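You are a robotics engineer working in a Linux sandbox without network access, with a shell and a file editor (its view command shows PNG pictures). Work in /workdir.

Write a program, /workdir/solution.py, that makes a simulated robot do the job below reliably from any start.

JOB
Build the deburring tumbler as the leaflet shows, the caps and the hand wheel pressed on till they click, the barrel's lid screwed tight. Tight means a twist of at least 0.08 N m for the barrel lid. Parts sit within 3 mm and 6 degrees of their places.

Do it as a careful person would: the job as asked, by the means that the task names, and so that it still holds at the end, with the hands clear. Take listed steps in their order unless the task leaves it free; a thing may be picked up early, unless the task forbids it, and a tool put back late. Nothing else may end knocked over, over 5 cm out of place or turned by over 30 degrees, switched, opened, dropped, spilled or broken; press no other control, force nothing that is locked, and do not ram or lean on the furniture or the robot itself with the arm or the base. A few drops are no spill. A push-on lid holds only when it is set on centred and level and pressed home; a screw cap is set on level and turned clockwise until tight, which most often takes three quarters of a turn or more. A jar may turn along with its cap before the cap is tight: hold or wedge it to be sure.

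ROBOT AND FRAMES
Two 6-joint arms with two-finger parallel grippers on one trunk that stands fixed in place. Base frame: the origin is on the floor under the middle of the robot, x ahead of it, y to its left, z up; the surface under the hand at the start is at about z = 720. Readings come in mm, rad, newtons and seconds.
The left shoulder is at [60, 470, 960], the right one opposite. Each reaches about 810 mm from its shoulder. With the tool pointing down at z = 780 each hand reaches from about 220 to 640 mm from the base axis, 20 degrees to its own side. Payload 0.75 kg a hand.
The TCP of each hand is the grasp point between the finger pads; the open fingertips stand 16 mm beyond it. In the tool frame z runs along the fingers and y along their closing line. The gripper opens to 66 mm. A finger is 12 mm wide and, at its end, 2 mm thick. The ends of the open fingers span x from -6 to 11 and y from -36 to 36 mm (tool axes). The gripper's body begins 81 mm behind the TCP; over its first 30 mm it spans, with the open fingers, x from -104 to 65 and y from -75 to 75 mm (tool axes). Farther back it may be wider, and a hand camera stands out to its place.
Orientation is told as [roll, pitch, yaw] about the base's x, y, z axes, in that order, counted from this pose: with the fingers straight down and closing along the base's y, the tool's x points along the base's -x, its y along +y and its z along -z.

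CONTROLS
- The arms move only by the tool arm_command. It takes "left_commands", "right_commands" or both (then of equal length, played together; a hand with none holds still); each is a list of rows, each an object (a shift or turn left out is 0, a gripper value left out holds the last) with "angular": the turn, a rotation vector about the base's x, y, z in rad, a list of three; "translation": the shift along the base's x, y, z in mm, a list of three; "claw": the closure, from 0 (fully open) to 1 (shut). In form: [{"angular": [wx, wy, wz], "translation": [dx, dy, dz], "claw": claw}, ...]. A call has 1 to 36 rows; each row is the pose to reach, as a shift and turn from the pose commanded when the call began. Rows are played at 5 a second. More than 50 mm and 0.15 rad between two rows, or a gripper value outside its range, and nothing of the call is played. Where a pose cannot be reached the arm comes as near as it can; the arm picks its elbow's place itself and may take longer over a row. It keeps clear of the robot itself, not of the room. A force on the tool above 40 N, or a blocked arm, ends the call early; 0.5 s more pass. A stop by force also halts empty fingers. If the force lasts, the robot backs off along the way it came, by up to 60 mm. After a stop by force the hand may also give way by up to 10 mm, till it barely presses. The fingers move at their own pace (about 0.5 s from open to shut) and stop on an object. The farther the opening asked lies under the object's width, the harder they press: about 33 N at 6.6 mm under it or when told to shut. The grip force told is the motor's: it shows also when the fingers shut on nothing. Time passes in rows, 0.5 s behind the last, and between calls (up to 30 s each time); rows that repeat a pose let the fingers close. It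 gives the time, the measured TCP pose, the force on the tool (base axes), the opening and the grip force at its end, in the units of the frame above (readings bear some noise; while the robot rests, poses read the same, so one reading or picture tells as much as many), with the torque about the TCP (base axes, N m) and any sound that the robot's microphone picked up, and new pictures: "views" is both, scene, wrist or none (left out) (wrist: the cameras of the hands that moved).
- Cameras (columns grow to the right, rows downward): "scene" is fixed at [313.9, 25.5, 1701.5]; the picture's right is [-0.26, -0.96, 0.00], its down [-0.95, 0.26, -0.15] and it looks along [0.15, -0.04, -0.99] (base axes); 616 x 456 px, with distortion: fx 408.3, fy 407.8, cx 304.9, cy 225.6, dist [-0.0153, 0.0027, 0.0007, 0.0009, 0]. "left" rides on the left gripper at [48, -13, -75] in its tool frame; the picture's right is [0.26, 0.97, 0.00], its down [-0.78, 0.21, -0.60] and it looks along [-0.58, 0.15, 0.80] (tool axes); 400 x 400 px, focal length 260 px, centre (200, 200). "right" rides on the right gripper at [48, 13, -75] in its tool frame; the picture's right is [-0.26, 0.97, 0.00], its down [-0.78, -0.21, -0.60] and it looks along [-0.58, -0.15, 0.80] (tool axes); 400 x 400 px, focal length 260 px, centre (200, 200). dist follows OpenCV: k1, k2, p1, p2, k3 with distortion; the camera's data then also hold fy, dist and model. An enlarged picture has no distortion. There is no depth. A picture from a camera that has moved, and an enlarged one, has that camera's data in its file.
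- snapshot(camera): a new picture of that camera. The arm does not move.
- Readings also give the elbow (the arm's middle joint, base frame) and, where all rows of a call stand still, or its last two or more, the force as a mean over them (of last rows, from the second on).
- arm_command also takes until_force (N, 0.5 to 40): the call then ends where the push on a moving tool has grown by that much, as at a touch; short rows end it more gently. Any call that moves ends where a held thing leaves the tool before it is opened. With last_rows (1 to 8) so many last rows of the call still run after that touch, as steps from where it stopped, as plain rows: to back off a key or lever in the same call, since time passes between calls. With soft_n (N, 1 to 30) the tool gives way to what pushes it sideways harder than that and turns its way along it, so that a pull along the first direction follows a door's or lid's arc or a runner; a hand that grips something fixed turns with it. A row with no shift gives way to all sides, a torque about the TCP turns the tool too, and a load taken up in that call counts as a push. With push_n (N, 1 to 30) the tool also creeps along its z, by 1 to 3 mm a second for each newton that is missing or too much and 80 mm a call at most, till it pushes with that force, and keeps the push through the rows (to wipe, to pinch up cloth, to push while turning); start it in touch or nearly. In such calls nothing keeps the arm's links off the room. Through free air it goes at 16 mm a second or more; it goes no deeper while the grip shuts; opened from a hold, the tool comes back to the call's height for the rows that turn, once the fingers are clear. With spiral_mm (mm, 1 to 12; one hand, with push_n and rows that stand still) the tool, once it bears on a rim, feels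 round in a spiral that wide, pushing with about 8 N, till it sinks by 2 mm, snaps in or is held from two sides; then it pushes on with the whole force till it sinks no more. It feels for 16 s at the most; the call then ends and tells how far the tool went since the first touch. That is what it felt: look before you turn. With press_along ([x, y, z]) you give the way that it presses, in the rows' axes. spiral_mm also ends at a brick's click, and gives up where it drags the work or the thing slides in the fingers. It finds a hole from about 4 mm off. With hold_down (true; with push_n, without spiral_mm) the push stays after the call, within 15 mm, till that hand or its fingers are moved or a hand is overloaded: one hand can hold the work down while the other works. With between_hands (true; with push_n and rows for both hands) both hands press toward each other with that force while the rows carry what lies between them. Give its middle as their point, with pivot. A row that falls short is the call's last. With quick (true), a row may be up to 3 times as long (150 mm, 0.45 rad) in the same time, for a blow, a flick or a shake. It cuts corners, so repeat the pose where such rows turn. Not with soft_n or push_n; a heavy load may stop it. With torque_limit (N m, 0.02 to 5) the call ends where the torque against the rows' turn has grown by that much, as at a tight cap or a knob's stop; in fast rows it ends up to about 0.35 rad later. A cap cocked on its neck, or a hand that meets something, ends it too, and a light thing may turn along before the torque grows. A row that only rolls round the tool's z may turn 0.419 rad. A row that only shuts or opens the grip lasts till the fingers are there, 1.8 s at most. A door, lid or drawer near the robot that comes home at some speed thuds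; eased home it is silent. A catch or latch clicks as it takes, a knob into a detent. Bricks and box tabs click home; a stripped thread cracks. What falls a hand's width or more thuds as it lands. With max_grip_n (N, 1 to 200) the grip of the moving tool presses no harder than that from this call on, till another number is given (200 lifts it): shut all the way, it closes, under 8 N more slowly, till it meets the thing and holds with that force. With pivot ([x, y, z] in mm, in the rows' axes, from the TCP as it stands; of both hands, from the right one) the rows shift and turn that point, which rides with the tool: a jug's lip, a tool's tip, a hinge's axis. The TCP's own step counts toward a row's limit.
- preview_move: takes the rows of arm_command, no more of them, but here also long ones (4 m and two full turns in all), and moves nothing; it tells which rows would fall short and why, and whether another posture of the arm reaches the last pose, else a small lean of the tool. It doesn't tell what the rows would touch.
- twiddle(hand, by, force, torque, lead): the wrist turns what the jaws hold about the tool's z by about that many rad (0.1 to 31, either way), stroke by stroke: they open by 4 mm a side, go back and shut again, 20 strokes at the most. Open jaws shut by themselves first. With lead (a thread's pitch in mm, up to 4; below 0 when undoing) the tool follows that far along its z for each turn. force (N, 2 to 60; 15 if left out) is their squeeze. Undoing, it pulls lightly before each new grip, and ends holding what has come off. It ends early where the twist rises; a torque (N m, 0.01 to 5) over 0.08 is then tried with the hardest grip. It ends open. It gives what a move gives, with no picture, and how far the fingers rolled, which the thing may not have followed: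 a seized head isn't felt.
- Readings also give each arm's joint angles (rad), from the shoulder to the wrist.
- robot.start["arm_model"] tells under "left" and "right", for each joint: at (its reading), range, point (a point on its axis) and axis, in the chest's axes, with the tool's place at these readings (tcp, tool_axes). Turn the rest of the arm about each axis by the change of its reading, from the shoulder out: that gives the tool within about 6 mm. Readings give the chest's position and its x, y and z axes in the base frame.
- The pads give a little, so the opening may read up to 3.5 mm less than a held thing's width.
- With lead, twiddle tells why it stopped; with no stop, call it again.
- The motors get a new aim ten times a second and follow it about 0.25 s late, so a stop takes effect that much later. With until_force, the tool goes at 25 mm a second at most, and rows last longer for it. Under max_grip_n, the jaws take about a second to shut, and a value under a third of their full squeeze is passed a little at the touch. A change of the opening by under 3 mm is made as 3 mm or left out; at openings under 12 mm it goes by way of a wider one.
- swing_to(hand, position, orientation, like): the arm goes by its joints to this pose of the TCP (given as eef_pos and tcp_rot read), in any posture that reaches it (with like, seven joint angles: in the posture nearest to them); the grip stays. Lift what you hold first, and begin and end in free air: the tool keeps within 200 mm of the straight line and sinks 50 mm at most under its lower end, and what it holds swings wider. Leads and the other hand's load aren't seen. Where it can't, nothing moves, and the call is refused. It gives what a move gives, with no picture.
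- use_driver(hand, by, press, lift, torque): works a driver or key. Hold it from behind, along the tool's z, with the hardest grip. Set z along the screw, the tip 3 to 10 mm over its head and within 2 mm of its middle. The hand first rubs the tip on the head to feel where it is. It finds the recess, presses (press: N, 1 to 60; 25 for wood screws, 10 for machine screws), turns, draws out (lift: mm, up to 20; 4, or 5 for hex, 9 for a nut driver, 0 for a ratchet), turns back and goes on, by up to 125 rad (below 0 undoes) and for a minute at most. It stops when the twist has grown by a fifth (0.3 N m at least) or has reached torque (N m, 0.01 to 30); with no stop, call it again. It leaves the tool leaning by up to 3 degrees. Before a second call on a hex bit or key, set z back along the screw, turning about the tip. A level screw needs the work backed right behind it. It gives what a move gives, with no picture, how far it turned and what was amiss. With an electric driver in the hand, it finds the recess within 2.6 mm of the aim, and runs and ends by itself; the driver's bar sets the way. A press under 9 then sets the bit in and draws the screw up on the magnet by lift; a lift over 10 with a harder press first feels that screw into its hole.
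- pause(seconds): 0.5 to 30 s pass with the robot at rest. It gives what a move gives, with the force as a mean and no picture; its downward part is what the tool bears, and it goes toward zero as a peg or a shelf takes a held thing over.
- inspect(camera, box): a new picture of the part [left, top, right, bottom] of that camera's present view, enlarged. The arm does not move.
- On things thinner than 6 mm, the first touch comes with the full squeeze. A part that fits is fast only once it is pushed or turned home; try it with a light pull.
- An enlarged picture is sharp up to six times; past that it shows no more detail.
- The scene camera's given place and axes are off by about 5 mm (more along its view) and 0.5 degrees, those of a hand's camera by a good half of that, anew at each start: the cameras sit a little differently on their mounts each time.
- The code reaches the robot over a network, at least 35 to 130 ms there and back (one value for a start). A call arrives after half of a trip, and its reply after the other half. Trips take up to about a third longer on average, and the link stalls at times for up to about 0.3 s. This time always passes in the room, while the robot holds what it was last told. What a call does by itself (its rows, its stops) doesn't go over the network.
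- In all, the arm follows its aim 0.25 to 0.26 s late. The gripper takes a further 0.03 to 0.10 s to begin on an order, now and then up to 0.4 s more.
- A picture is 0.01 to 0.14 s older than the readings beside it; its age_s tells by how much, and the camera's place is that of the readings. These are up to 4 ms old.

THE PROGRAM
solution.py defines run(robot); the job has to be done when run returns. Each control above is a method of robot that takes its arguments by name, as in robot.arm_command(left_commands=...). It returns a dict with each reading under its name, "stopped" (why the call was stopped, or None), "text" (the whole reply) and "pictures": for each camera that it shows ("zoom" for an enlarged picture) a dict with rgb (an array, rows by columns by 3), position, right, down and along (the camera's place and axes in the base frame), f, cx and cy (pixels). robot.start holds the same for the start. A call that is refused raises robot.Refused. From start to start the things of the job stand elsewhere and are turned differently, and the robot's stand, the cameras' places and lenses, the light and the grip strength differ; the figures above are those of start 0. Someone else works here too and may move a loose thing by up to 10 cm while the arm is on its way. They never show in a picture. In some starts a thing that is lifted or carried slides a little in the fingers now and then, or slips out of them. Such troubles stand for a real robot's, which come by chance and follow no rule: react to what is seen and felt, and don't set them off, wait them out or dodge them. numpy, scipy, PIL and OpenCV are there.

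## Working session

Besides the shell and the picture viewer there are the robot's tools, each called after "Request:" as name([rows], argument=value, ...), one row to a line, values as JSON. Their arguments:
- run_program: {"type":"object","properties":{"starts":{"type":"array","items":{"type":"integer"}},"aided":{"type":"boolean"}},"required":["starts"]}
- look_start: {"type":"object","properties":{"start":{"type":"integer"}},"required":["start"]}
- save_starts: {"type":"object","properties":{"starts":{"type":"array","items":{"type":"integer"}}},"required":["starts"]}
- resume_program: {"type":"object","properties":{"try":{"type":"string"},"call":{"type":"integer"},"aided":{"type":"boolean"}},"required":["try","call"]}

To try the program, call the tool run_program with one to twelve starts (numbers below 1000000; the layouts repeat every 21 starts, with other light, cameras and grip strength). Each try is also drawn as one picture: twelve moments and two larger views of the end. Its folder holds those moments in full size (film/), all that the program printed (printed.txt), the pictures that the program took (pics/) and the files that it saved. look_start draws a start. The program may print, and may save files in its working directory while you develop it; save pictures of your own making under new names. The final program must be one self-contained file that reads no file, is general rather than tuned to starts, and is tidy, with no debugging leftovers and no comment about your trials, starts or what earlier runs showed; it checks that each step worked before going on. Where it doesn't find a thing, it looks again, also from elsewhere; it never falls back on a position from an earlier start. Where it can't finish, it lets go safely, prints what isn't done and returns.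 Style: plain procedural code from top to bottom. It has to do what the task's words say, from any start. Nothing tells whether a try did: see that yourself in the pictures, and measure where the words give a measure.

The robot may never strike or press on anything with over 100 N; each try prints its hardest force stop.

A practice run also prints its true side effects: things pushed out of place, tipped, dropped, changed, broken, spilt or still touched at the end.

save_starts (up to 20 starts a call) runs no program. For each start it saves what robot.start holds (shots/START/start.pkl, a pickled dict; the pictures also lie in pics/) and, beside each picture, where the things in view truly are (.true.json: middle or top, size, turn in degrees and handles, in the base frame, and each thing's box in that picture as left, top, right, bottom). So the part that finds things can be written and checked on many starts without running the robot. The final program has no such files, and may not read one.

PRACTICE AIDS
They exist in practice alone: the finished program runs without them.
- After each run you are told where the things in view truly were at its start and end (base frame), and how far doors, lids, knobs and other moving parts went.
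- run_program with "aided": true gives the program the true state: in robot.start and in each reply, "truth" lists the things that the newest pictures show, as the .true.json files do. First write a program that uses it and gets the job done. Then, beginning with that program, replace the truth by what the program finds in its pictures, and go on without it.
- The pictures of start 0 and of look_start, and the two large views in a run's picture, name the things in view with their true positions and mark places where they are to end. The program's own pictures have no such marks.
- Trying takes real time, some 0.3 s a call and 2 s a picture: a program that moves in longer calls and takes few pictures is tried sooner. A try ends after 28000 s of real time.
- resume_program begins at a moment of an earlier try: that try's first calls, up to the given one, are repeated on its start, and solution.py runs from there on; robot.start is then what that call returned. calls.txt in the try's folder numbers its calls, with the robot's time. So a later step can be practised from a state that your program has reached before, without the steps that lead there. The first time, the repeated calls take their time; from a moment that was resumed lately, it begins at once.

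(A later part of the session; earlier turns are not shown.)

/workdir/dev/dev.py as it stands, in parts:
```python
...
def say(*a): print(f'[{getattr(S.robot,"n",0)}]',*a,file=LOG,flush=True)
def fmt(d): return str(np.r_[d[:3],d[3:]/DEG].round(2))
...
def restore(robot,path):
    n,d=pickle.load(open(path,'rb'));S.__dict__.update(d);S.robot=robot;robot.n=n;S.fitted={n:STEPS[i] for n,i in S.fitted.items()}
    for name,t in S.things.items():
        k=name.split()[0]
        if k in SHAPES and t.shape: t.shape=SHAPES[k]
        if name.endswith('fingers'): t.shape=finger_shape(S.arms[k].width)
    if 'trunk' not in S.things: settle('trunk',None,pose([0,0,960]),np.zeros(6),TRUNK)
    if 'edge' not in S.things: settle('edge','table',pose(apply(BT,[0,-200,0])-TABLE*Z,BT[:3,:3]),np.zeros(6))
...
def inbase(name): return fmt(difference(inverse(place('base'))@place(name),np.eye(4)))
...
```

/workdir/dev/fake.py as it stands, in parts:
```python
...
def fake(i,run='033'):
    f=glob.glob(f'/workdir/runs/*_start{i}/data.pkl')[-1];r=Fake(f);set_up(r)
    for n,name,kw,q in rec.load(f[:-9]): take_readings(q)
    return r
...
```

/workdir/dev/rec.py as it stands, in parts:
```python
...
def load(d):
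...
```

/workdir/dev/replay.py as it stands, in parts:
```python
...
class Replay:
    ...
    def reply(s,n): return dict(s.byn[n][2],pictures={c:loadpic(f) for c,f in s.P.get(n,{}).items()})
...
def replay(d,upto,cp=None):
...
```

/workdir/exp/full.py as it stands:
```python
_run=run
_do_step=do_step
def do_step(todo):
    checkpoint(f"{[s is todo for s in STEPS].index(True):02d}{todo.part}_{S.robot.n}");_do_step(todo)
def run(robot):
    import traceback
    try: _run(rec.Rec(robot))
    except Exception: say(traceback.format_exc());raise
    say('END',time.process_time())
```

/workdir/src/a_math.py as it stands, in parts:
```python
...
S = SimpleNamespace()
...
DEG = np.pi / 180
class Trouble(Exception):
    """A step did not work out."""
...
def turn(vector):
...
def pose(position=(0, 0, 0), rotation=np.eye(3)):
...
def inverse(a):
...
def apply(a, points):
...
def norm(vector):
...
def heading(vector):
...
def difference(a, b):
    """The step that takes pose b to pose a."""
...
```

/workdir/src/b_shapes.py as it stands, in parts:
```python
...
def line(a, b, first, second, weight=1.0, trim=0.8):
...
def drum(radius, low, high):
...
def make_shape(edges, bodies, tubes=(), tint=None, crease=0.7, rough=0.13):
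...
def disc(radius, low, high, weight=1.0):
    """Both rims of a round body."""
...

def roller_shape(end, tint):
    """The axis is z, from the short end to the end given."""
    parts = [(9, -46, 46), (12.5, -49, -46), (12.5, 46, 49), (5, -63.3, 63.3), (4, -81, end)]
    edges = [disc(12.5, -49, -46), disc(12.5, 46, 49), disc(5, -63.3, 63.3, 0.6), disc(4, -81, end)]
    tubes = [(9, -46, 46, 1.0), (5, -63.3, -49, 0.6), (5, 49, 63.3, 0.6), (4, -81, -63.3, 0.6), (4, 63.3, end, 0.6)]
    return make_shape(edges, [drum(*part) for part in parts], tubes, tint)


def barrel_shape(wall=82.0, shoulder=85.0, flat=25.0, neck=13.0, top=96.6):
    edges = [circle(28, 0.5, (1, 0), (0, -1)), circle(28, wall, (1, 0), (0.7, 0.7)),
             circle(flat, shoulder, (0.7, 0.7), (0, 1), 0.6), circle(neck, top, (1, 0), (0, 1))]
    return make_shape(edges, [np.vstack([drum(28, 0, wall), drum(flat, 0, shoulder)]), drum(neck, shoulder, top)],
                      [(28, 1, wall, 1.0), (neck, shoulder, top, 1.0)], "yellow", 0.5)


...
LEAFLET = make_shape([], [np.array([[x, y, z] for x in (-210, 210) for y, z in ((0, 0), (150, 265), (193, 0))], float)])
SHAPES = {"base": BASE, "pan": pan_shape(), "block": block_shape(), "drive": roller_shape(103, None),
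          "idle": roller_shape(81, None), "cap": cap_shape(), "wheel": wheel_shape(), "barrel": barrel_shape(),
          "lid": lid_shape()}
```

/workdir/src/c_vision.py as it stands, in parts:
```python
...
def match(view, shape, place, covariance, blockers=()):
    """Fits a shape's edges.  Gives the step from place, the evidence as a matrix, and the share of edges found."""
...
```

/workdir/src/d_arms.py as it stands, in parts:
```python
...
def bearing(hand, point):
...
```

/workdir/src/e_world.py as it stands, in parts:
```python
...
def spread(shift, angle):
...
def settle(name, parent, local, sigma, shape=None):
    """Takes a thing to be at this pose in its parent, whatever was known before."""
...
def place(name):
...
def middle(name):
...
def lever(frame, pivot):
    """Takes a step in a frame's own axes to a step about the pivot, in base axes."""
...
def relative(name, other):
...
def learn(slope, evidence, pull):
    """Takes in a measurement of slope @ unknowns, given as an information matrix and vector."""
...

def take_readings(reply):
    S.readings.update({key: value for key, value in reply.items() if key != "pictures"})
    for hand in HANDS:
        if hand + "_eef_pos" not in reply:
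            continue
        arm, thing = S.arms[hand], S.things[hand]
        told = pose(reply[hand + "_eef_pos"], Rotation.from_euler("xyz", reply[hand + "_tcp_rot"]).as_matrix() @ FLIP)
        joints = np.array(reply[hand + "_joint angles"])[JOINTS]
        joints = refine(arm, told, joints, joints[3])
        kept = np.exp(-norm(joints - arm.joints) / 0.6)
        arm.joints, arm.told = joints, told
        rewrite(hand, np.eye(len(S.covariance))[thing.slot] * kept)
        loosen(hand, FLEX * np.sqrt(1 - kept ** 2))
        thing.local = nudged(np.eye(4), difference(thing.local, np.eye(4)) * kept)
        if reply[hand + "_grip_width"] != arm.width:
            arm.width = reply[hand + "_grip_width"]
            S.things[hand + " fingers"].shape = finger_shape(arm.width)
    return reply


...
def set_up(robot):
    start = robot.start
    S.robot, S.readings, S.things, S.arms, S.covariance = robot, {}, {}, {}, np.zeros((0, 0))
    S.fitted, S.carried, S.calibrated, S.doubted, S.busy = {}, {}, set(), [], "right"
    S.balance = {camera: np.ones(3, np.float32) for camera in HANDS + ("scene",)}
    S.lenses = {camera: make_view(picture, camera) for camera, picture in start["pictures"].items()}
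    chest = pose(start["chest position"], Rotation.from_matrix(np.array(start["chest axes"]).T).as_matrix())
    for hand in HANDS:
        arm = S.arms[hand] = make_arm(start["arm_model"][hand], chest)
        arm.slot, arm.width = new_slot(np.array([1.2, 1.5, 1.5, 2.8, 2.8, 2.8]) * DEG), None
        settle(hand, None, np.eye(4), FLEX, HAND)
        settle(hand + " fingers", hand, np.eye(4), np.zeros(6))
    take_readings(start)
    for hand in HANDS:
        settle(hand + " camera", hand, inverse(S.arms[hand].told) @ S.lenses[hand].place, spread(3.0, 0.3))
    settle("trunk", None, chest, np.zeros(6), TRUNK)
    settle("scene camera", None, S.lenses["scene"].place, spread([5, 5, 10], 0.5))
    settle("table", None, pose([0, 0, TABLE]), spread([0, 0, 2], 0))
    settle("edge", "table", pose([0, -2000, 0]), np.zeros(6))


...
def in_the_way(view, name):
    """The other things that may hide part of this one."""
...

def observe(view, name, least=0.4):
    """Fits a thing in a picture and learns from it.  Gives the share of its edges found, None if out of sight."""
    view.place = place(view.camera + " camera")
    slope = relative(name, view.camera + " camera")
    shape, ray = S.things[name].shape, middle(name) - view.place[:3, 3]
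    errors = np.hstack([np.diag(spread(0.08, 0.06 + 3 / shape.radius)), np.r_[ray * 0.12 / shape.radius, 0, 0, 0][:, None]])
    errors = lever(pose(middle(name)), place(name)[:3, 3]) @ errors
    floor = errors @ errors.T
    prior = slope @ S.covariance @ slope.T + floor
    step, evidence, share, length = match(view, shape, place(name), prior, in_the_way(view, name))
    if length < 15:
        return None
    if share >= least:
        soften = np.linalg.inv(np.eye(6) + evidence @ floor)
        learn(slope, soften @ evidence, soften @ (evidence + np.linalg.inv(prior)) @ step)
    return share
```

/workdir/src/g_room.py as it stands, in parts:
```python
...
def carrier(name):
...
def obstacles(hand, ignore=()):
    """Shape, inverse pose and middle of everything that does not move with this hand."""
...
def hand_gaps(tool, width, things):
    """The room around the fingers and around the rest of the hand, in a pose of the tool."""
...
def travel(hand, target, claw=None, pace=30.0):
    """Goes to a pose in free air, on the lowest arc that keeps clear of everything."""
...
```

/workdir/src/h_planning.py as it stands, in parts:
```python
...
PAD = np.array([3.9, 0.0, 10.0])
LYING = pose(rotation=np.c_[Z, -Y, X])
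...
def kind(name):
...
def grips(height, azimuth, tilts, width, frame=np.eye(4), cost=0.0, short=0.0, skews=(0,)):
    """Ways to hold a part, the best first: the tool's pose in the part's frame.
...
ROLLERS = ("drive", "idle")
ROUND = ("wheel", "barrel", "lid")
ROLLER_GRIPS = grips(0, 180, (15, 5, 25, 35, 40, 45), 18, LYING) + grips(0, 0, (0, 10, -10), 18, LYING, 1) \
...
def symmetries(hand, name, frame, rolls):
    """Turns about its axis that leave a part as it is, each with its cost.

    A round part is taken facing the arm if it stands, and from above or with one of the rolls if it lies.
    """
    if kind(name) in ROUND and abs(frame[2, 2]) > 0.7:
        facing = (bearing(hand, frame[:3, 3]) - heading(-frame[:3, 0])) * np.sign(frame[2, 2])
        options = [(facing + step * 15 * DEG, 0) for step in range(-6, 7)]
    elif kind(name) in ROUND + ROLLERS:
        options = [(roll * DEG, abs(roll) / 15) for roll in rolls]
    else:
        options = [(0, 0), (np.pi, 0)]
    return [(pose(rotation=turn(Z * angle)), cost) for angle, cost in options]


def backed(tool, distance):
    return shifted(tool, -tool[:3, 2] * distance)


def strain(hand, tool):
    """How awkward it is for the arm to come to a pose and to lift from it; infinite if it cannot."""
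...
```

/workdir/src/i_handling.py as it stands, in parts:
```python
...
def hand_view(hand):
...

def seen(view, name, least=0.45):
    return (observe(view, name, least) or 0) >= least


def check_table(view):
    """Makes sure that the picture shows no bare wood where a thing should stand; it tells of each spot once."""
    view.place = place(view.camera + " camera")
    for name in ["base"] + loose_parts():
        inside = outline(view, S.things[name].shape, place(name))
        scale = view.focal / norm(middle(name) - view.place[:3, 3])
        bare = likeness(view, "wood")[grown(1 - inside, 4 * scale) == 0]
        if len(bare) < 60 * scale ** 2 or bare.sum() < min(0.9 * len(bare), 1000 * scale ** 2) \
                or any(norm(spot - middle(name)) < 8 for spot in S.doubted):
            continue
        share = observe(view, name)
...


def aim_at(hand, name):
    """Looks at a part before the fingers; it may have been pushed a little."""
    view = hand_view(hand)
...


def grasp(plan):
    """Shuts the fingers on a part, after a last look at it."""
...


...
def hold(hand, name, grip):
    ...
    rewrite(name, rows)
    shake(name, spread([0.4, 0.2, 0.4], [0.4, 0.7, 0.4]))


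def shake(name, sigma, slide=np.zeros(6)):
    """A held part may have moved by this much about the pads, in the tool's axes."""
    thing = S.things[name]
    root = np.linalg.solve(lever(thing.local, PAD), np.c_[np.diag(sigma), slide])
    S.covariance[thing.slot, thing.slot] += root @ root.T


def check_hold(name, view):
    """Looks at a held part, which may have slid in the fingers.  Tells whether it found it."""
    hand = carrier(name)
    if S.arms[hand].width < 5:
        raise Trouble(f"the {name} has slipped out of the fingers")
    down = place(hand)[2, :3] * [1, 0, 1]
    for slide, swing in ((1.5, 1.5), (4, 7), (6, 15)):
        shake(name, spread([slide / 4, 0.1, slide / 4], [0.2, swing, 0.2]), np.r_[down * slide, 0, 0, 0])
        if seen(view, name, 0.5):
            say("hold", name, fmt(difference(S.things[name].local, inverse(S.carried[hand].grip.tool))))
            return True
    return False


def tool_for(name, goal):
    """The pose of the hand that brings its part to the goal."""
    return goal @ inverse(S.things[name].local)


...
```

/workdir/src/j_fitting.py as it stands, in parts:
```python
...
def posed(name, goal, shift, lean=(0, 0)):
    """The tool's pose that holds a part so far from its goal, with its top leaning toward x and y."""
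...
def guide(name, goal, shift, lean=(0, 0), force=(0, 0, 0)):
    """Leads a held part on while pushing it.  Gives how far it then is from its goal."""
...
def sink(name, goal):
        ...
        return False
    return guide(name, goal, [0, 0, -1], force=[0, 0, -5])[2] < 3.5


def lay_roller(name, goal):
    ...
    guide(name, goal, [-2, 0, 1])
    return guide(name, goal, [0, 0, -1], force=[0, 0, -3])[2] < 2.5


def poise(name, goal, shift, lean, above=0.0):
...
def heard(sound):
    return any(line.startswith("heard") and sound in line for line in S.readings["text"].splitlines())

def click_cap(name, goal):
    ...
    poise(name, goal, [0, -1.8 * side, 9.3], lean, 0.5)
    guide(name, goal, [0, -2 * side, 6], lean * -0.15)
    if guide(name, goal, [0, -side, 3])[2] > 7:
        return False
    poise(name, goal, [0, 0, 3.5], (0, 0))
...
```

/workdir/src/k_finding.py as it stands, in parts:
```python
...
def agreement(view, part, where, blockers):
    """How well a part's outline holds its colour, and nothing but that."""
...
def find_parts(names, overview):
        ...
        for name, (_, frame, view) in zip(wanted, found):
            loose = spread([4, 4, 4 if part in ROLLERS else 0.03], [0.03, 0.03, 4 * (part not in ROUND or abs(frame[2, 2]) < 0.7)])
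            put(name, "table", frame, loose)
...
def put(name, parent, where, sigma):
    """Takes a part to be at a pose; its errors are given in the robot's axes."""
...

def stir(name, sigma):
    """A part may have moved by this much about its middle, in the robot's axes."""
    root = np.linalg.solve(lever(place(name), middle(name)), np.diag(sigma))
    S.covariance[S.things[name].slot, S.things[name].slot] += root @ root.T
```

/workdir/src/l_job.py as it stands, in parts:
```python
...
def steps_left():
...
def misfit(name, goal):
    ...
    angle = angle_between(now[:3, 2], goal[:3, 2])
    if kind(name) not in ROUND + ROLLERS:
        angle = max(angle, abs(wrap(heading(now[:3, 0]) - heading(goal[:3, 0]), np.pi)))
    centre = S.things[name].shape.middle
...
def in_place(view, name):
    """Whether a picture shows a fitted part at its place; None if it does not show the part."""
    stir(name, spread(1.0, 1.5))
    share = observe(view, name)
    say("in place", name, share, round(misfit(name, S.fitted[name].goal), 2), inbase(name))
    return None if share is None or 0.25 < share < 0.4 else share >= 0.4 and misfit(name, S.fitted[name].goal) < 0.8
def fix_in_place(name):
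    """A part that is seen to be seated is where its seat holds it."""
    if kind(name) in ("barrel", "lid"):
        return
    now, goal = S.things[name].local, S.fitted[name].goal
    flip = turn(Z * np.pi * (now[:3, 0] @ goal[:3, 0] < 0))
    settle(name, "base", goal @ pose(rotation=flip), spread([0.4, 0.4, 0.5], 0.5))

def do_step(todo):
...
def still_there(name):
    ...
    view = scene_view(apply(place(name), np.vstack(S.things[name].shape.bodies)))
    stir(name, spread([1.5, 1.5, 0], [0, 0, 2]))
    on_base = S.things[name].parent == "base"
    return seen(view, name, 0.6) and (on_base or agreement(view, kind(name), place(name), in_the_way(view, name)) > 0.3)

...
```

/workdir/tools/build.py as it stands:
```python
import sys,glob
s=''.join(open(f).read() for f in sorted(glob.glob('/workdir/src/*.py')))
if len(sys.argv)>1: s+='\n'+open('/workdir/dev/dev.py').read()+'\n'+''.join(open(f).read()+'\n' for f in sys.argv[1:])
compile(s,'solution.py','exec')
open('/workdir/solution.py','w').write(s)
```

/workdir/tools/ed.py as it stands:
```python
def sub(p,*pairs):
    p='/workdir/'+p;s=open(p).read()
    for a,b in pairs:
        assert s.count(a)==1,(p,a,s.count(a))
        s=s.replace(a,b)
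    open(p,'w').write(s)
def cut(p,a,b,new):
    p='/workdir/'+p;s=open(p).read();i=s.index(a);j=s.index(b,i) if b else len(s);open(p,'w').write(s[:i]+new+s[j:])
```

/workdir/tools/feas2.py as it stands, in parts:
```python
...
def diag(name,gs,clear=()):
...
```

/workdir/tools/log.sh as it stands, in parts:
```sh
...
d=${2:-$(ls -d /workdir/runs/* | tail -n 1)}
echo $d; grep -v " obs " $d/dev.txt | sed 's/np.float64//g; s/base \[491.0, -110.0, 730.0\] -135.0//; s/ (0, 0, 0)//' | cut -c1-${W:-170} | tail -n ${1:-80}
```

View /workdir/v/t.png

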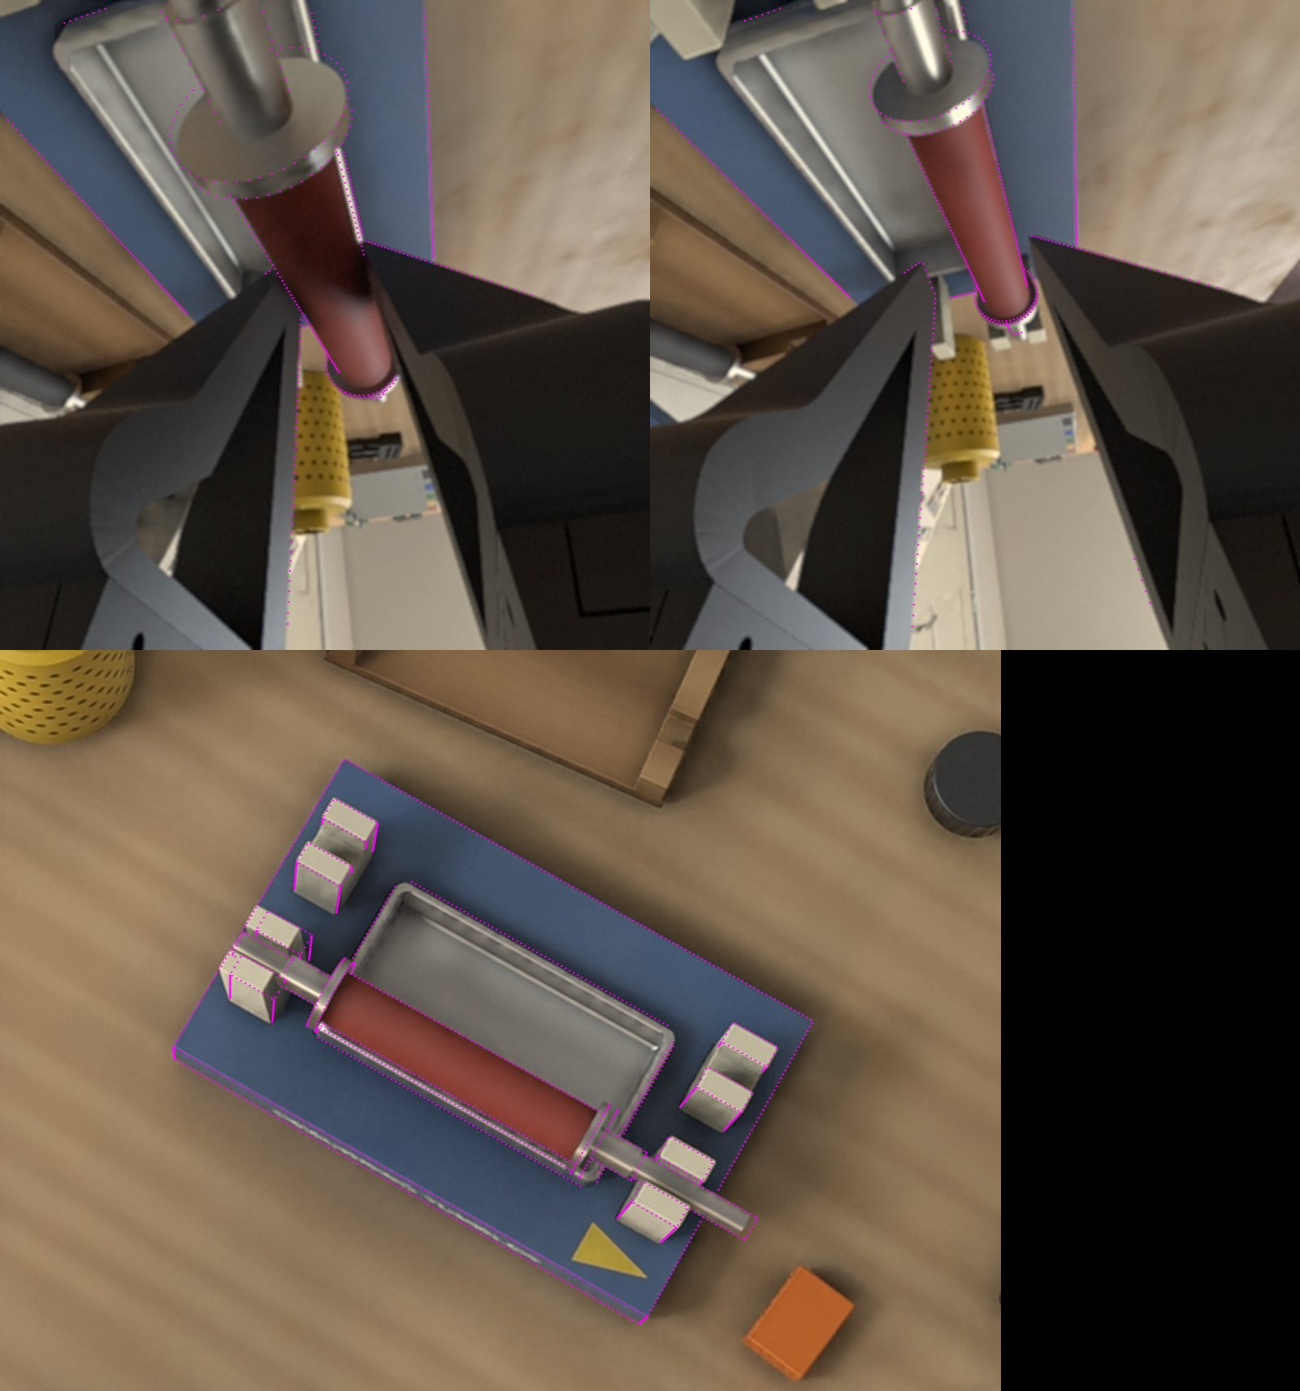

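```bash
cd /workdir && python3 - <<'EOF'
exec(open('tools/ed.py').read())
cut('src/e_world.py','def observe(',None,'''def observe(view, name, least=0.4, upsets=(np.zeros((6, 6)),)):
    """Fits a thing in a picture and learns from it.  Gives the share of its edges found, None if out of sight.

    The upsets are covariances of how the thing may have moved since it was last seen, the likeliest first.
    """
    view.place = place(view.camera + " camera")
    thing, now, slope = S.things[name], place(name), relative(name, view.camera + " camera")
    ray = middle(name) - view.place[:3, 3]
    errors = np.c_[np.diag(spread(0.08, 0.06 + 3 / thing.shape.radius)), np.r_[ray * 0.12 / thing.shape.radius, 0, 0, 0]]
    errors = lever(pose(middle(name)), now[:3, 3]) @ errors
    floor, own, blockers = errors @ errors.T, lever(now, now[:3, 3]), in_the_way(view, name)
    fits = []
    for rank, upset in enumerate(upsets):
        prior = slope @ S.covariance @ slope.T + floor + own @ upset @ own.T
        step, evidence, share, length = match(view, thing.shape, now, prior, blockers)
        if length >= 15:
            fits.append((share - 0.06 * rank, share, step, evidence, prior, upset))
        elif rank == 0:
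            return None
        if share > 0.88:
            break
    _, share, step, evidence, prior, upset = max(fits, key=lambda fit: fit[0])
    say("  fits", name, [round(fit[1], 2) for fit in fits]) if len(fits) > 1 else None
    if share >= least:
        S.covariance[thing.slot, thing.slot] += upset
        soften = np.linalg.inv(np.eye(6) + evidence @ floor)
        learn(slope, soften @ evidence, soften @ (evidence + np.linalg.inv(prior)) @ step)
    return share


def seen(view, name, least=0.45, upsets=(np.zeros((6, 6)),)):
    return (observe(view, name, least, upsets) or 0) >= least


def stirred(name, sigma):
    """The covariance of a move of a thing about its middle, by this much in the robot's axes."""
    root = np.linalg.solve(lever(place(name), middle(name)), np.diag(sigma))
    return root @ root.T


def stir(name, sigma):
    S.covariance[S.things[name].slot, S.things[name].slot] += stirred(name, sigma)
''')
cut('src/k_finding.py','\n\ndef stir(',None,'')
sub('src/e_world.py',('''def take_readings(reply):
''','''def take_readings(reply):
    S.sounds += [line for line in reply["text"].splitlines() if line.startswith("heard")]
'''),('S.fitted, S.carried, S.calibrated, S.doubted, S.busy = {}, {}, set(), [], "right"','S.fitted, S.carried, S.calibrated, S.doubted, S.sounds, S.busy = {}, {}, set(), [], [], "right"'))
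cut('src/i_handling.py','def seen(','def check_table','')
cut('src/i_handling.py','def aim_at','def grasp','''def pushes(name, *sizes):
    """Upsets of a part that lies on something: for each size, a shift (mm) and a turn (degrees)."""
    upright = kind(name) in ROUND and abs(place(name)[2, 2]) > 0.7
    return [stirred(name, spread([shift, shift, 0], [0, 0, 0 if upright else angle])) for shift, angle in sizes]


def aim_at(hand, name):
    """Looks at a part before the fingers; it may have been pushed a little."""
    view = hand_view(hand)
    if not seen(view, name, 0.45, pushes(name, (1.5, 2), (6, 7))):
        raise Trouble(f"the {name} is not where it was")
    return view


''')
cut('src/i_handling.py','    shake(name, spread([0.4, 0.2, 0.4]','def tool_for','''    shake(name, spread([0.4, 0.2, 0.4], [0.4, 0.7, 0.4]))


def shaken(name, sigma, slide=np.zeros(6)):
    """The covariance of a held part's move about the pads, by this much in the tool's axes."""
    root = np.linalg.solve(lever(S.things[name].local, PAD), np.c_[np.diag(sigma), slide])
    return root @ root.T


def shake(name, sigma):
    S.covariance[S.things[name].slot, S.things[name].slot] += shaken(name, sigma)


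def check_hold(name, view):
    """Looks at a held part, which may have slid in the fingers.  Tells whether it found it."""
    hand = carrier(name)
    if S.arms[hand].width < 5:
        raise Trouble(f"the {name} has slipped out of the fingers")
    down = np.r_[place(hand)[2, :3] * [1, 0, 1], 0, 0, 0]
    found = seen(view, name, 0.5, [shaken(name, spread([shift, 0.1, shift], [0.2, swing, 0.2]), down * slide)
                                   for shift, slide, swing in ((0.4, 1.5, 1.5), (1.5, 3, 4), (2, 6, 15))])
    say("hold", name, found, fmt(difference(S.things[name].local, inverse(S.carried[hand].grip.tool))))
    return found


''')
sub('src/j_fitting.py',('''    return any(line.startswith("heard") and sound in line for line in S.readings["text"].splitlines())''','''    return any(sound in line for line in S.sounds)'''),
('''    guide(name, goal, [0, 0, -1], force=[0, 0, -3])
    for force in range(6, 34, 3):
''','''    for force in range(3, 34, 3):
'''),
('''    guide(name, goal, [0, -2 * side, 6], lean * -0.15)
    if guide(name, goal, [0, -side, 3])[2] > 7:
''','''    if guide(name, goal, [0, -2 * side, 6], lean * -0.15)[2] > 8.5 or guide(name, goal, [0, -side, 3])[2] > 7:
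'''),
('''    hand = carrier(name)
    travel(hand, posed(name, goal, shift + way * 22, lean))''','''    hand, S.sounds = carrier(name), []
    travel(hand, posed(name, goal, shift + way * 22, lean))'''))
sub('src/l_job.py',('''    stir(name, spread(1.0, 1.5))
    share = observe(view, name)
''','''    share = observe(view, name, 0.4, [stirred(name, spread(size, 1.5 * size)) for size in (1, 3)])
'''),('''    stir(name, spread([1.5, 1.5, 0], [0, 0, 2]))
    on_base = S.things[name].parent == "base"
    return seen(view, name, 0.6) and (on_base or agreement(view, kind(name), place(name), in_the_way(view, name)) > 0.3)''',
'''    if S.things[name].parent == "base":
        return seen(view, name, 0.4, [stirred(name, spread(size, 1.5 * size)) for size in (0.5, 3)])
    return seen(view, name, 0.5, pushes(name, (1.5, 2))) and agreement(view, kind(name), place(name), in_the_way(view, name)) > 0.3'''))
sub('src/k_finding.py',('spread([4, 4, 4 if part in ROLLERS else 0.03]','spread([4, 4, 0.3 if part in ROLLERS else 0.03]'))
sub('dev/dev.py',("n,d=pickle.load(open(path,'rb'));S.__dict__.update(d);","n,d=pickle.load(open(path,'rb'));S.sounds=[];S.__dict__.update(d);"))
EOF
export OMP_NUM_THREADS=1 OPENBLAS_NUM_THREADS=1; cat > /tmp/t.py <<'EOF'
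exec(open('/workdir/dev/replay.py').read())
import io
for d,cp,n in (('035_start0','05drive_238',267),('035_start3','05drive_232',255),('035_start6','05drive_261',310)):
    r=Replay('/workdir/runs/'+d,n);LOG=io.StringIO();restore(r,f'/workdir/runs/{d}/cp_{cp}.pkl')
    for k in ROLLERS:
        T=place(k);T[2,3]=place('table')[2,3]+20;put(k,'table',T,spread([1,1,.3],[.03,.03,.3]))
    try:
        for todo in steps_left(): do_step(todo)
    except (Stop,Trouble) as e: print(repr(e))
    print('\n'.join(l[:110] for l in LOG.getvalue().split('\n') if ('drive' in l or 'idle' in l) or '[0, 0, -1]' in l))
LOG=sys.stdout
restore(None if 0 else r,'/workdir/runs/035_start3/cp_06idle_255.pkl')
for k in ('leaflet','rest','idle','barrel','edge'): print(k,inbase(k))
for g in ROLLER_GRIPS:
    out=[]
    for ch,c in symmetries('right','idle',place('idle'),(0,10,-10,20,-20)):
        T=place('idle')@ch@g.tool;things=obstacles('right',['idle','left','left fingers'])
        out.append((round(strain('right',T),1),round(norm(apply(T,S.arms['right'].wrist)-S.arms['right'].shoulder)),np.min([hand_gaps(backed(T,b),g.opening,things) for b in (0,20,40)],axis=0).round().tolist()))
    print(g.tilt,out)
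EOF
python3 /tmp/t.py | sed 's/np.float64//g'
```

```text
Trouble('the drive has slipped in the fingers')
[238] ==== take drive right 25 18 1.9 [ -51.24  114.81   20.01 -124.65   -5.58 -124.65]
[240]   fits drive [0.67, 0.67]
[240]   obs right 259 drive 0.67 [ 0.4   1.22  0.61  0.07 -0.05  0.07] sd [1.34 1.39 0.73 0.26 0.25 0.4 ]
[245]   obs right 259 drive 0.57 [ 0.49  0.44  0.54 -0.09  0.08  0.04] sd [0.58 0.57 0.59 0.24 0.25 0.25]
[248]   fits drive [0.66, 0.75, 0.74]
[248]   obs right 259 drive 0.75 [ 2.06  2.27 -0.23 -0.54  0.46  0.14] sd [0.4  0.46 0.51 0.61 0.56 0.41]
[248] hold drive True [-3.87 -0.13  0.95 -0.06  0.85 -0.11]
[251]   fits drive [0.78, 0.78, 0.78]
[251]   obs right 259 drive 0.78 [ 0.15  0.11 -0.25  0.02 -0.02 -0.06] sd [0.24 0.19 0.28 0.35 0.36 0.16]
[251] hold drive True [-3.96 -0.16  1.25 -0.04  0.81 -0.05]
[260] guide [0, 0, -1] [0, 0, -3] -> [11.34  1.03 31.66] [-10.1    1.82  -5.9 ]
[260] FIT FAILED drive
[261]   fits drive [0.21, 0.26, 0.27]
[261]   obs right 259 drive 0.21 [-0.  0.  0.  0. -0.  0.] sd [0.21 0.17 0.24 0.37 0.38 0.14]
[261] hold drive False [-3.96 -0.16  1.25 -0.04  0.81 -0.06]
Trouble('no grip takes the idle to its place')
[232] ==== take drive right 15 18 1.5 [ -21.47  120.46   19.98 -125.93   -2.93 -125.94]
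[234]   fits drive [0.75, 0.75]
[234]   obs right 259 drive 0.75 [-1.4   1.02  0.28 -0.07  0.08  0.01] sd [1.31 1.37 0.7  0.26 0.25 0.4 ]
[240]   obs right 259 drive 0.8 [-0.01 -0.09 -0.16 -0.07  0.07  0.02] sd [0.49 0.48 0.58 0.25 0.24 0.23]
[243]   fits drive [0.79, 0.69, 0.8]
[243]   obs right 259 drive 0.79 [ 0.04 -0.16  0.14 -0.35  0.3  -0.13] sd [0.34 0.36 0.52 0.6  0.57 0.41]
[243] hold drive True [ 0.33 -0.14  0.59  0.04  0.68  0.13]
[246]   fits drive [0.79, 0.81, 0.78]
[246]   obs right 259 drive 0.79 [-0.1  -0.09  0.22 -0.19  0.19 -0.03] sd [0.19 0.14 0.37 0.4  0.4  0.16]
[246] hold drive True [ 0.42 -0.13  0.35  0.05  0.95  0.16]
[251] guide [0, 0, -1] [0, 0, -3] -> [-0.16  0.18  0.2 ] [-11.03  -0.19  -0.7 ]
[255]   fits drive [0.86, 0.86]
[255]   obs right 259 drive 0.86 [-0.38 -0.26 -0.46 -0.76  0.76  0.07] sd [0.44 0.41 0.5  0.44 0.44 0.19]
[255] in place drive 0.8649512515096778 0.26 [   0.71  -21.4    47.15 -126.11   -0.61 -128.4 ]
[255] done drive TRUE drive roller [ 11.3 -21.2  47. ] yaw 135.0 tilt 90 base [491.0, -110.0, 730.0] -135.0
Stop()
[261] ==== take drive right 15 18 1.6 [  -1.53  114.74   20.   -124.94   -5.   -124.93]
[263]   fits drive [0.75, 0.75]
[263]   obs right 259 drive 0.75 [ 0.1   1.83  0.04 -0.05  0.06 -0.14] sd [1.33 1.36 0.7  0.25 0.25 0.4 ]
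[269]   obs right 259 drive 0.71 [ 0.03  0.12 -0.02 -0.07  0.05  0.06] sd [0.53 0.52 0.59 0.24 0.24 0.24]
[272]   fits drive [0.76, 0.74, 0.74]
[272]   obs right 259 drive 0.76 [ 0.06 -0.18 -0.28 -0.19  0.18  0.12] sd [0.33 0.36 0.5  0.6  0.56 0.41]
[272] hold drive True [-0.11 -0.16 -0.53 -0.04  0.26 -0.1 ]
[275]   fits drive [0.78, 0.78, 0.78]
[275]   obs right 259 drive 0.78 [ 0.02 -0.06 -0.17 -0.12  0.12  0.02] sd [0.17 0.13 0.35 0.38 0.37 0.16]
[275] hold drive True [-0.07 -0.21 -0.37 -0.04  0.42 -0.12]
[280] guide [0, 0, -1] [0, 0, -3] -> [-0.3   0.59 -0.31] [-9.76  0.5  -1.6 ]
[284]   fits drive [0.79, 0.76]
[284]   obs right 259 drive 0.79 [-0.85 -0.08  0.7  -0.85  0.86  0.29] sd [0.43 0.4  0.48 0.43 0.42 0.19]
[284] in place drive 0.7878933393994346 0.22 [  -0.35  -20.87   47.83 -126.47   -0.24 -127.88]
[284] done drive TRUE drive roller [ 10.6 -20.5  47. ] yaw 135.0 tilt 90 base [491.0, -110.0, 730.0] -135.0
[284] ==== take idle right 0 18 5.6 [ -6.07 163.41  20.     3.75 -89.94   3.75]
[286]   fits idle [0.55, 0.52]
[286]   obs right 259 idle 0.55 [ 1.33 -0.41  0.08 -0.05  0.01  0.42] sd [1.31 1.38 0.79 0.26 0.27 0.41]
[291]   obs right 259 idle 0.69 [-0.06  0.42  0.02 -0.09  0.01 -0.43] sd [0.53 0.52 0.64 0.26 0.26 0.32]
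[294]   fits idle [0.74, 0.74, 0.74]
[294]   obs right 259 idle 0.74 [ 0.78  0.32 -0.74 -0.55  0.46 -1.14] sd [0.36 0.38 0.53 0.6  0.55 0.46]
[294] hold idle True [-0.17 -0.13 -2.45 -0.01  1.57  0.8 ]
[297]   fits idle [0.81, 0.81, 0.81]
[297]   obs right 259 idle 0.81 [-0.04 -0.03  0.05  0.05 -0.09 -0.13] sd [0.17 0.13 0.41 0.47 0.46 0.15]
[297] hold idle True [-0.23 -0.13 -2.49 -0.02  1.65  0.94]
[306] guide [0, 0, -1] [0, 0, -3] -> [-0.77  0.33  0.08] [-15.92   1.79   0.1 ]
[310]   fits idle [0.78, 0.79]
[310]   obs right 259 idle 0.78 [-0.11  0.    0.4   1.23 -1.25  0.07] sd [0.39 0.38 0.51 0.48 0.47 0.18]
[310] in place idle 0.7770016053081086 0.37 [ -0.61  21.5   47.78 129.71   0.07 124.78]
[310] done idle TRUE idle roller [-2.1 21.9 47. ] yaw -45.0 tilt 90 base [491.0, -110.0, 730.0] -135.0
leaflet [ -6.63 217.87  -0.03  -0.01  -0.     0.45]
rest [-21.67 152.44  -0.02  -0.01  -0.     2.99]
idle [-23.86 170.38  17.79   2.2  -89.98   2.21]
barrel [-158.53   91.47   -0.02    0.05   -0.04  -73.93]
edge [-760.68 -200.2    -0.02   -0.01   -0.      0.19]
15 [(inf, 667, [8.0, 22.0]), (inf, 681, [5.0, 5.0]), (inf, 655, [5.0, 35.0]), (inf, 696, [2.0, -11.0]), (inf, 645, [2.0, 25.0])]
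5 [(inf, 633, [8.0, 25.0]), (inf, 648, [6.0, 6.0]), (inf, 620, [6.0, 40.0]), (inf, 665, [3.0, -12.0]), (inf, 609, [3.0, 30.0])]
25 [(inf, 700, [7.0, 18.0]), (inf, 712, [4.0, 2.0]), (inf, 689, [4.0, 24.0]), (inf, 726, [2.0, -12.0]), (inf, 680, [2.0, 12.0])]
35 [(inf, 731, [7.0, 13.0]), (inf, 741, [4.0, -1.0]), (inf, 721, [4.0, 14.0]), (inf, 754, [2.0, -13.0]), (inf, 713, [2.0, 2.0])]
40 [(inf, 745, [7.0, 11.0]), (inf, 755, [4.0, -3.0]), (inf, 736, [4.0, 11.0]), (inf, 766, [2.0, -14.0]), (inf, 729, [2.0, 0.0])]
45 [(inf, 759, [7.0, 8.0]), (inf, 768, [4.0, -5.0]), (inf, 751, [4.0, 3.0]), (inf, 778, [2.0, -15.0]), (inf, 745, [2.0, -2.0])]
0 [(inf, 624, [9.0, 24.0]), (inf, 639, [6.0, 5.0]), (inf, 610, [6.0, 28.0]), (inf, 656, [3.0, -12.0]), (inf, 599, [3.0, 18.0])]
10 [((2.3), 591, [8.0, 21.0]), (inf, 607, [5.0, 3.0]), ((0.7), 576, [5.0, 38.0]), (inf, 624, [3.0, -13.0]), ((0.4), 565, [3.0, 28.0])]
-10 [(inf, 657, [8.0, 23.0]), (inf, 672, [5.0, 6.0]), (inf, 645, [5.0, 15.0]), (inf, 687, [3.0, -11.0]), (inf, 635, [3.0, 3.0])]
25 [(inf, 716, [7.0, 19.0]), (inf, 729, [4.0, 3.0]), (inf, 706, [4.0, 16.0]), (inf, 742, [2.0, -11.0]), (inf, 697, [2.0, 4.0])]
15 [(inf, 684, [8.0, 23.0]), (inf, 697, [5.0, 5.0]), (inf, 672, [5.0, 25.0]), (inf, 712, [2.0, -10.0]), (inf, 662, [2.0, 14.0])]
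35 [(inf, 747, [7.0, 14.0]), (inf, 758, [4.0, -0.0]), (inf, 738, [4.0, 10.0]), (inf, 770, [2.0, -13.0]), (inf, 731, [2.0, -2.0])]
```

```bash
cd /workdir && cat tools/det.py; python3 - <<'EOF'
exec(open('tools/ed.py').read())
cut('src/b_shapes.py','def roller_shape','def barrel_shape','''def roller_shape(end):
    """The axis is z, from the short end to the end given."""
    parts = [(9, -46, 46), (12.5, -49, -46), (12.5, 46, 49), (5, -63.3, 63.3), (4, -81, end)]
    edges = [disc(12.5, -49, -46), disc(12.5, 46, 49), disc(5, -63.3, 63.3), disc(4, -81, end, 2.5)]
    tubes = [(9, -46, 46, 0.5), (5, -63.3, -49, 0.4), (5, 49, 63.3, 0.4), (4, -81, -63.3, 0.4), (4, 63.3, end, 0.4)]
    return make_shape(edges, [drum(*part) for part in parts], tubes)


''')
sub('src/b_shapes.py',('roller_shape(103, None)','roller_shape(103)'),('roller_shape(81, None)','roller_shape(81)'))
cut('src/h_planning.py','    if kind(name) in ROUND and abs(frame[2, 2]) > 0.7:','def backed','''    if kind(name) in ROUND and abs(frame[2, 2]) > 0.7:
        facing = (bearing(hand, frame[:3, 3]) - heading(-frame[:3, 0])) * np.sign(frame[2, 2])
        options = [(turn(Z * (facing + step * 15 * DEG)), 0) for step in range(-6, 7)]
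    elif kind(name) in ROUND + ROLLERS:
        upward = heading(frame[2, :2])
        options = [(turn(Z * (upward + roll * DEG)) @ turn(X * flip), abs(roll) / 15)
                   for roll in rolls for flip in ((0, np.pi) if name == "idle" else (0,))]
    else:
        options = [(np.eye(3), 0), (turn(Z * np.pi), 0)]
    return [(pose(rotation=rotation), cost) for rotation, cost in options]


''')
sub('src/h_planning.py',('''ROLLER_GRIPS = grips(0, 180, (15, 5, 25, 35, 40, 45), 18, LYING) + grips(0, 0, (0, 10, -10), 18, LYING, 1) \\
    + grips''','''ROLLER_GRIPS = grips(0, 180, (15, 10, 5, 25, 35, 40, 45), 18, LYING) + grips(0, 0, (0, 10, -10), 18, LYING, 1) \\
    + grips'''))
EOF
grep -n "LYING\[:3" src/*.py | cut -c1-150
```

```text
exec(open('/workdir/dev/fake.py').read())
TR=pickle.load(open('/workdir/truth0.pkl','rb'))
V='-v' in sys.argv
_say=say
def say(*a):
    if V and 'obs' not in a[0]: _say(*a)
kinds={'chip pan':'pan','bearing block':'block','drive roller':'drive','idle roller':'idle','tumbler barrel':'barrel','bearing cap':'cap','hand wheel':'wheel','barrel lid':'lid'}
ims=[]
for i in [int(a) for a in sys.argv[1:] if a!='-v']:
    r=fake(i);t0=time.time()
    ok=find_base(),find_surroundings();miss=find_parts(PARTS,scene_view(apply(place('base'),WORK_AREA)))
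    B=inverse(place('base'));out=[]
    for n in PARTS:
        if n in miss: continue
        c=apply(B,middle(n));t=min([t for t in TR[i] if kinds.get(t['name'])==kind(n)],key=lambda t:norm(apply(inverse(BT),t['centre'])-c))
        e=c-apply(inverse(BT),t['centre']);T=B@place(n)
        dy=0 if kind(n) in ROUND else wrap(heading(T[:3,2] if n in('drive','idle') else T[:3,0])/DEG-(t['yaw']+135)-(90 if n in('drive','idle') else 0),180)
        if norm(e)>3.5 or abs(dy)>2.5: out.append(f'{n} {e.round(1)} {dy:.0f}')
    E=B@place('edge');L=B@place('leaflet') if ok[1] else np.eye(4);lt=[t for t in TR[i] if t['name']=='leaflet' and t['size'][0]>400]
    print(i,ok,miss,fmt(difference(place('base'),BT))[:60],'edge %.1f %.1f'%(-apply(inverse(E),[0,0,0])[1],heading(E[:3,0])/DEG),'leaf',L[:2,3].round(),round(heading(L[:3,0])/DEG,1),lt and (apply(inverse(BT),lt[0]['centre'])[:2]-[0,96.5]).round(),out,f'{time.time()-t0:.0f}s',r.pics)
src/k_finding.py:7:    "barrel": ("yellow", (1200, 9000), [(0, np.eye(3), 0), (28, LYING[:3, :3], 360)]),
src/k_finding.py:9:    "drive": ("red", (700, 2600), [(20, LYING[:3, :3], 360)]),
src/k_finding.py:10:    "idle": ("grey", (1100, 3600), [(20, LYING[:3, :3], 180)]),
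src/l_job.py:16:    step("wheel", pose([91, -21, 47.3], turn(X * np.pi) @ LYING[:3, :3]), push_wheel, 54, X),
```

```bash
cd /workdir && python3 - <<'EOF'
exec(open('tools/ed.py').read())
sub('src/h_planning.py',("        upward = heading(frame[2, :2])\n",""),("turn(Z * (upward + roll * DEG))","turn(Z * roll * DEG)"))
sub('tools/det.py',("if norm(e)>3.5 or abs(dy)>2.5:","if norm(e)>2 or abs(dy)>2.5 or n in ROLLERS:"))
sub('src/l_job.py',('''    flip = turn(Z * np.pi * (now[:3, 0] @ goal[:3, 0] < 0))
    settle(name, "base", goal @ pose(rotation=flip), spread([0.4, 0.4, 0.5], 0.5))''','''    settle(name, "base", goal, spread([0.4, 0.4, 0.5], 0.5))'''),
('''    if kind(name) in ("barrel", "lid"):
        return
    now, goal = S.things[name].local, S.fitted[name].goal
    settle(name, "base", goal, spread([0.4, 0.4, 0.5], 0.5))''','''    if kind(name) not in ("barrel", "lid"):
        settle(name, "base", S.fitted[name].goal, spread([0.4, 0.4, 0.5], 0.5))'''),
('''    if kind(name) not in ROUND + ROLLERS:
        angle''','''    if name == "idle":
        angle = min(angle, np.pi - angle)
    elif kind(name) not in ROUND + ROLLERS:
        angle'''))
EOF
export OMP_NUM_THREADS=1 OPENBLAS_NUM_THREADS=1; (python3 tools/det.py 0 1 2 3 4 > /tmp/a & python3 tools/det.py 5 6 7 8 9 > /tmp/b; wait; cat /tmp/a /tmp/b | cut -c1-290)
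```

```text
0 (True, True) [] [-6.21 -0.1  -0.37  0.    0.   -0.41] edge -201.9 -0.0 leaf [  3. 213.] 0.3 [ -1. 213.] ['drive [-0.2  0.3 -0. ] 0', 'idle [-1.   0.3  0. ] 0'] 12s 29
1 (True, True) [] [ 5.86 -5.23  0.25 -0.   -0.    0.04] edge -200.8 -0.0 leaf [ 25. 191.] -1.7 [ 31. 186.] ['drive [-0.2  0.7 -0. ] -0', 'idle [-0.5  0.7 -0. ] -0'] 18s 34
2 (True, True) [] [0.25 0.24 0.25 0.   0.   0.16] edge -201.1 -0.6 leaf [  3. 214.] 0.2 [ -1. 213.] ['drive [-0.2  0.4  0. ] -0', 'idle [-0.2 -0.2  0. ] -0'] 15s 30
3 (True, True) [] [  4.62 -11.44   0.04   0.     0.     0.14] edge -199.9 -0.2 leaf [ -6. 217.] 0.1 [] ['drive [-0.3 -0.3  0. ] -0', 'idle [-0.3  0.7  0. ] -0'] 10s 24
4 (True, True) [] [-1.5  -0.21 -0.07  0.    0.01 -0.13] edge -198.9 -0.2 leaf [  2. 212.] -0.3 [  2. 205.] ['drive [-0.5 -0.4  0. ] -0', 'idle [-0.   0.4  0. ] -0'] 10s 26
5 (True, True) [] [-0.49 -4.84 -0.08  0.    0.   -0.21] edge -200.4 0.0 leaf [ 30. 212.] 1.2 [] ['drive [ 1.3 -0.6  0. ] -0', 'idle [ 0.5 -0.2 -0. ] -0'] 8s 25
6 (True, True) [] [ 0.8  -4.17  0.04  0.    0.   -0.03] edge -197.5 0.1 leaf [  9. 217.] 0.5 [] ['drive [1.1 0.  0. ] -0', 'idle [0.9 0.3 0. ] -0'] 8s 27
7 (True, True) [] [ 4.25  0.68 -0.06  0.    0.   -0.05] edge -198.6 -0.1 leaf [ 10. 216.] 0.3 [] ['drive [-0.4 -0.3  0. ] 0', 'idle [-0.2  0.6  0. ] 0'] 9s 26
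8 (True, True) [] [ 4.43  0.23 -0.1   0.    0.    0.45] edge -196.0 -0.1 leaf [  2. 209.] -1.5 [] ['drive [ 1.6 -0.3  0. ] 0', 'idle [ 1.3 -0.   0. ] 0'] 11s 27
9 (True, True) [] [ 1.41  2.59 -0.35 -0.    0.   -0.03] edge -198.3 -0.2 leaf [-35. 203.] -1.1 [] ['drive [ 0.8 -0.2 -0. ] 0', 'idle [ 0.1  0.2 -0. ] -0'] 8s 24
```

```bash
cd /workdir && python3 tools/build.py exp/full.py; cat > tools/sum.sh <<'EOF'
#!/bin/bash
# short summary of each try of a run
for d in /workdir/runs/${1}_*; do echo "== $d $(tail -n 1 $d/calls.txt | cut -c1-20)"; grep -v " obs \|  fits" $d/dev.txt | grep "TROUBLE\|FAILED\| !! \|done \|Trace\|Error\|final\|END" | grep -v "heard: snap'\]$" | sed 's/np.float64//g; s/base \[491.0, -110.0, 730.0\] -135.0//; s/TRUE [a-z ]*//' | grep -v "done \(pan\|block\|cap\|drive\|idle\).*tilt 9\?[01] $" | cut -c1-${W:-170} | head -${2:-14}; done
EOF
chmod +x tools/sum.sh
```

```text
(no output)
```

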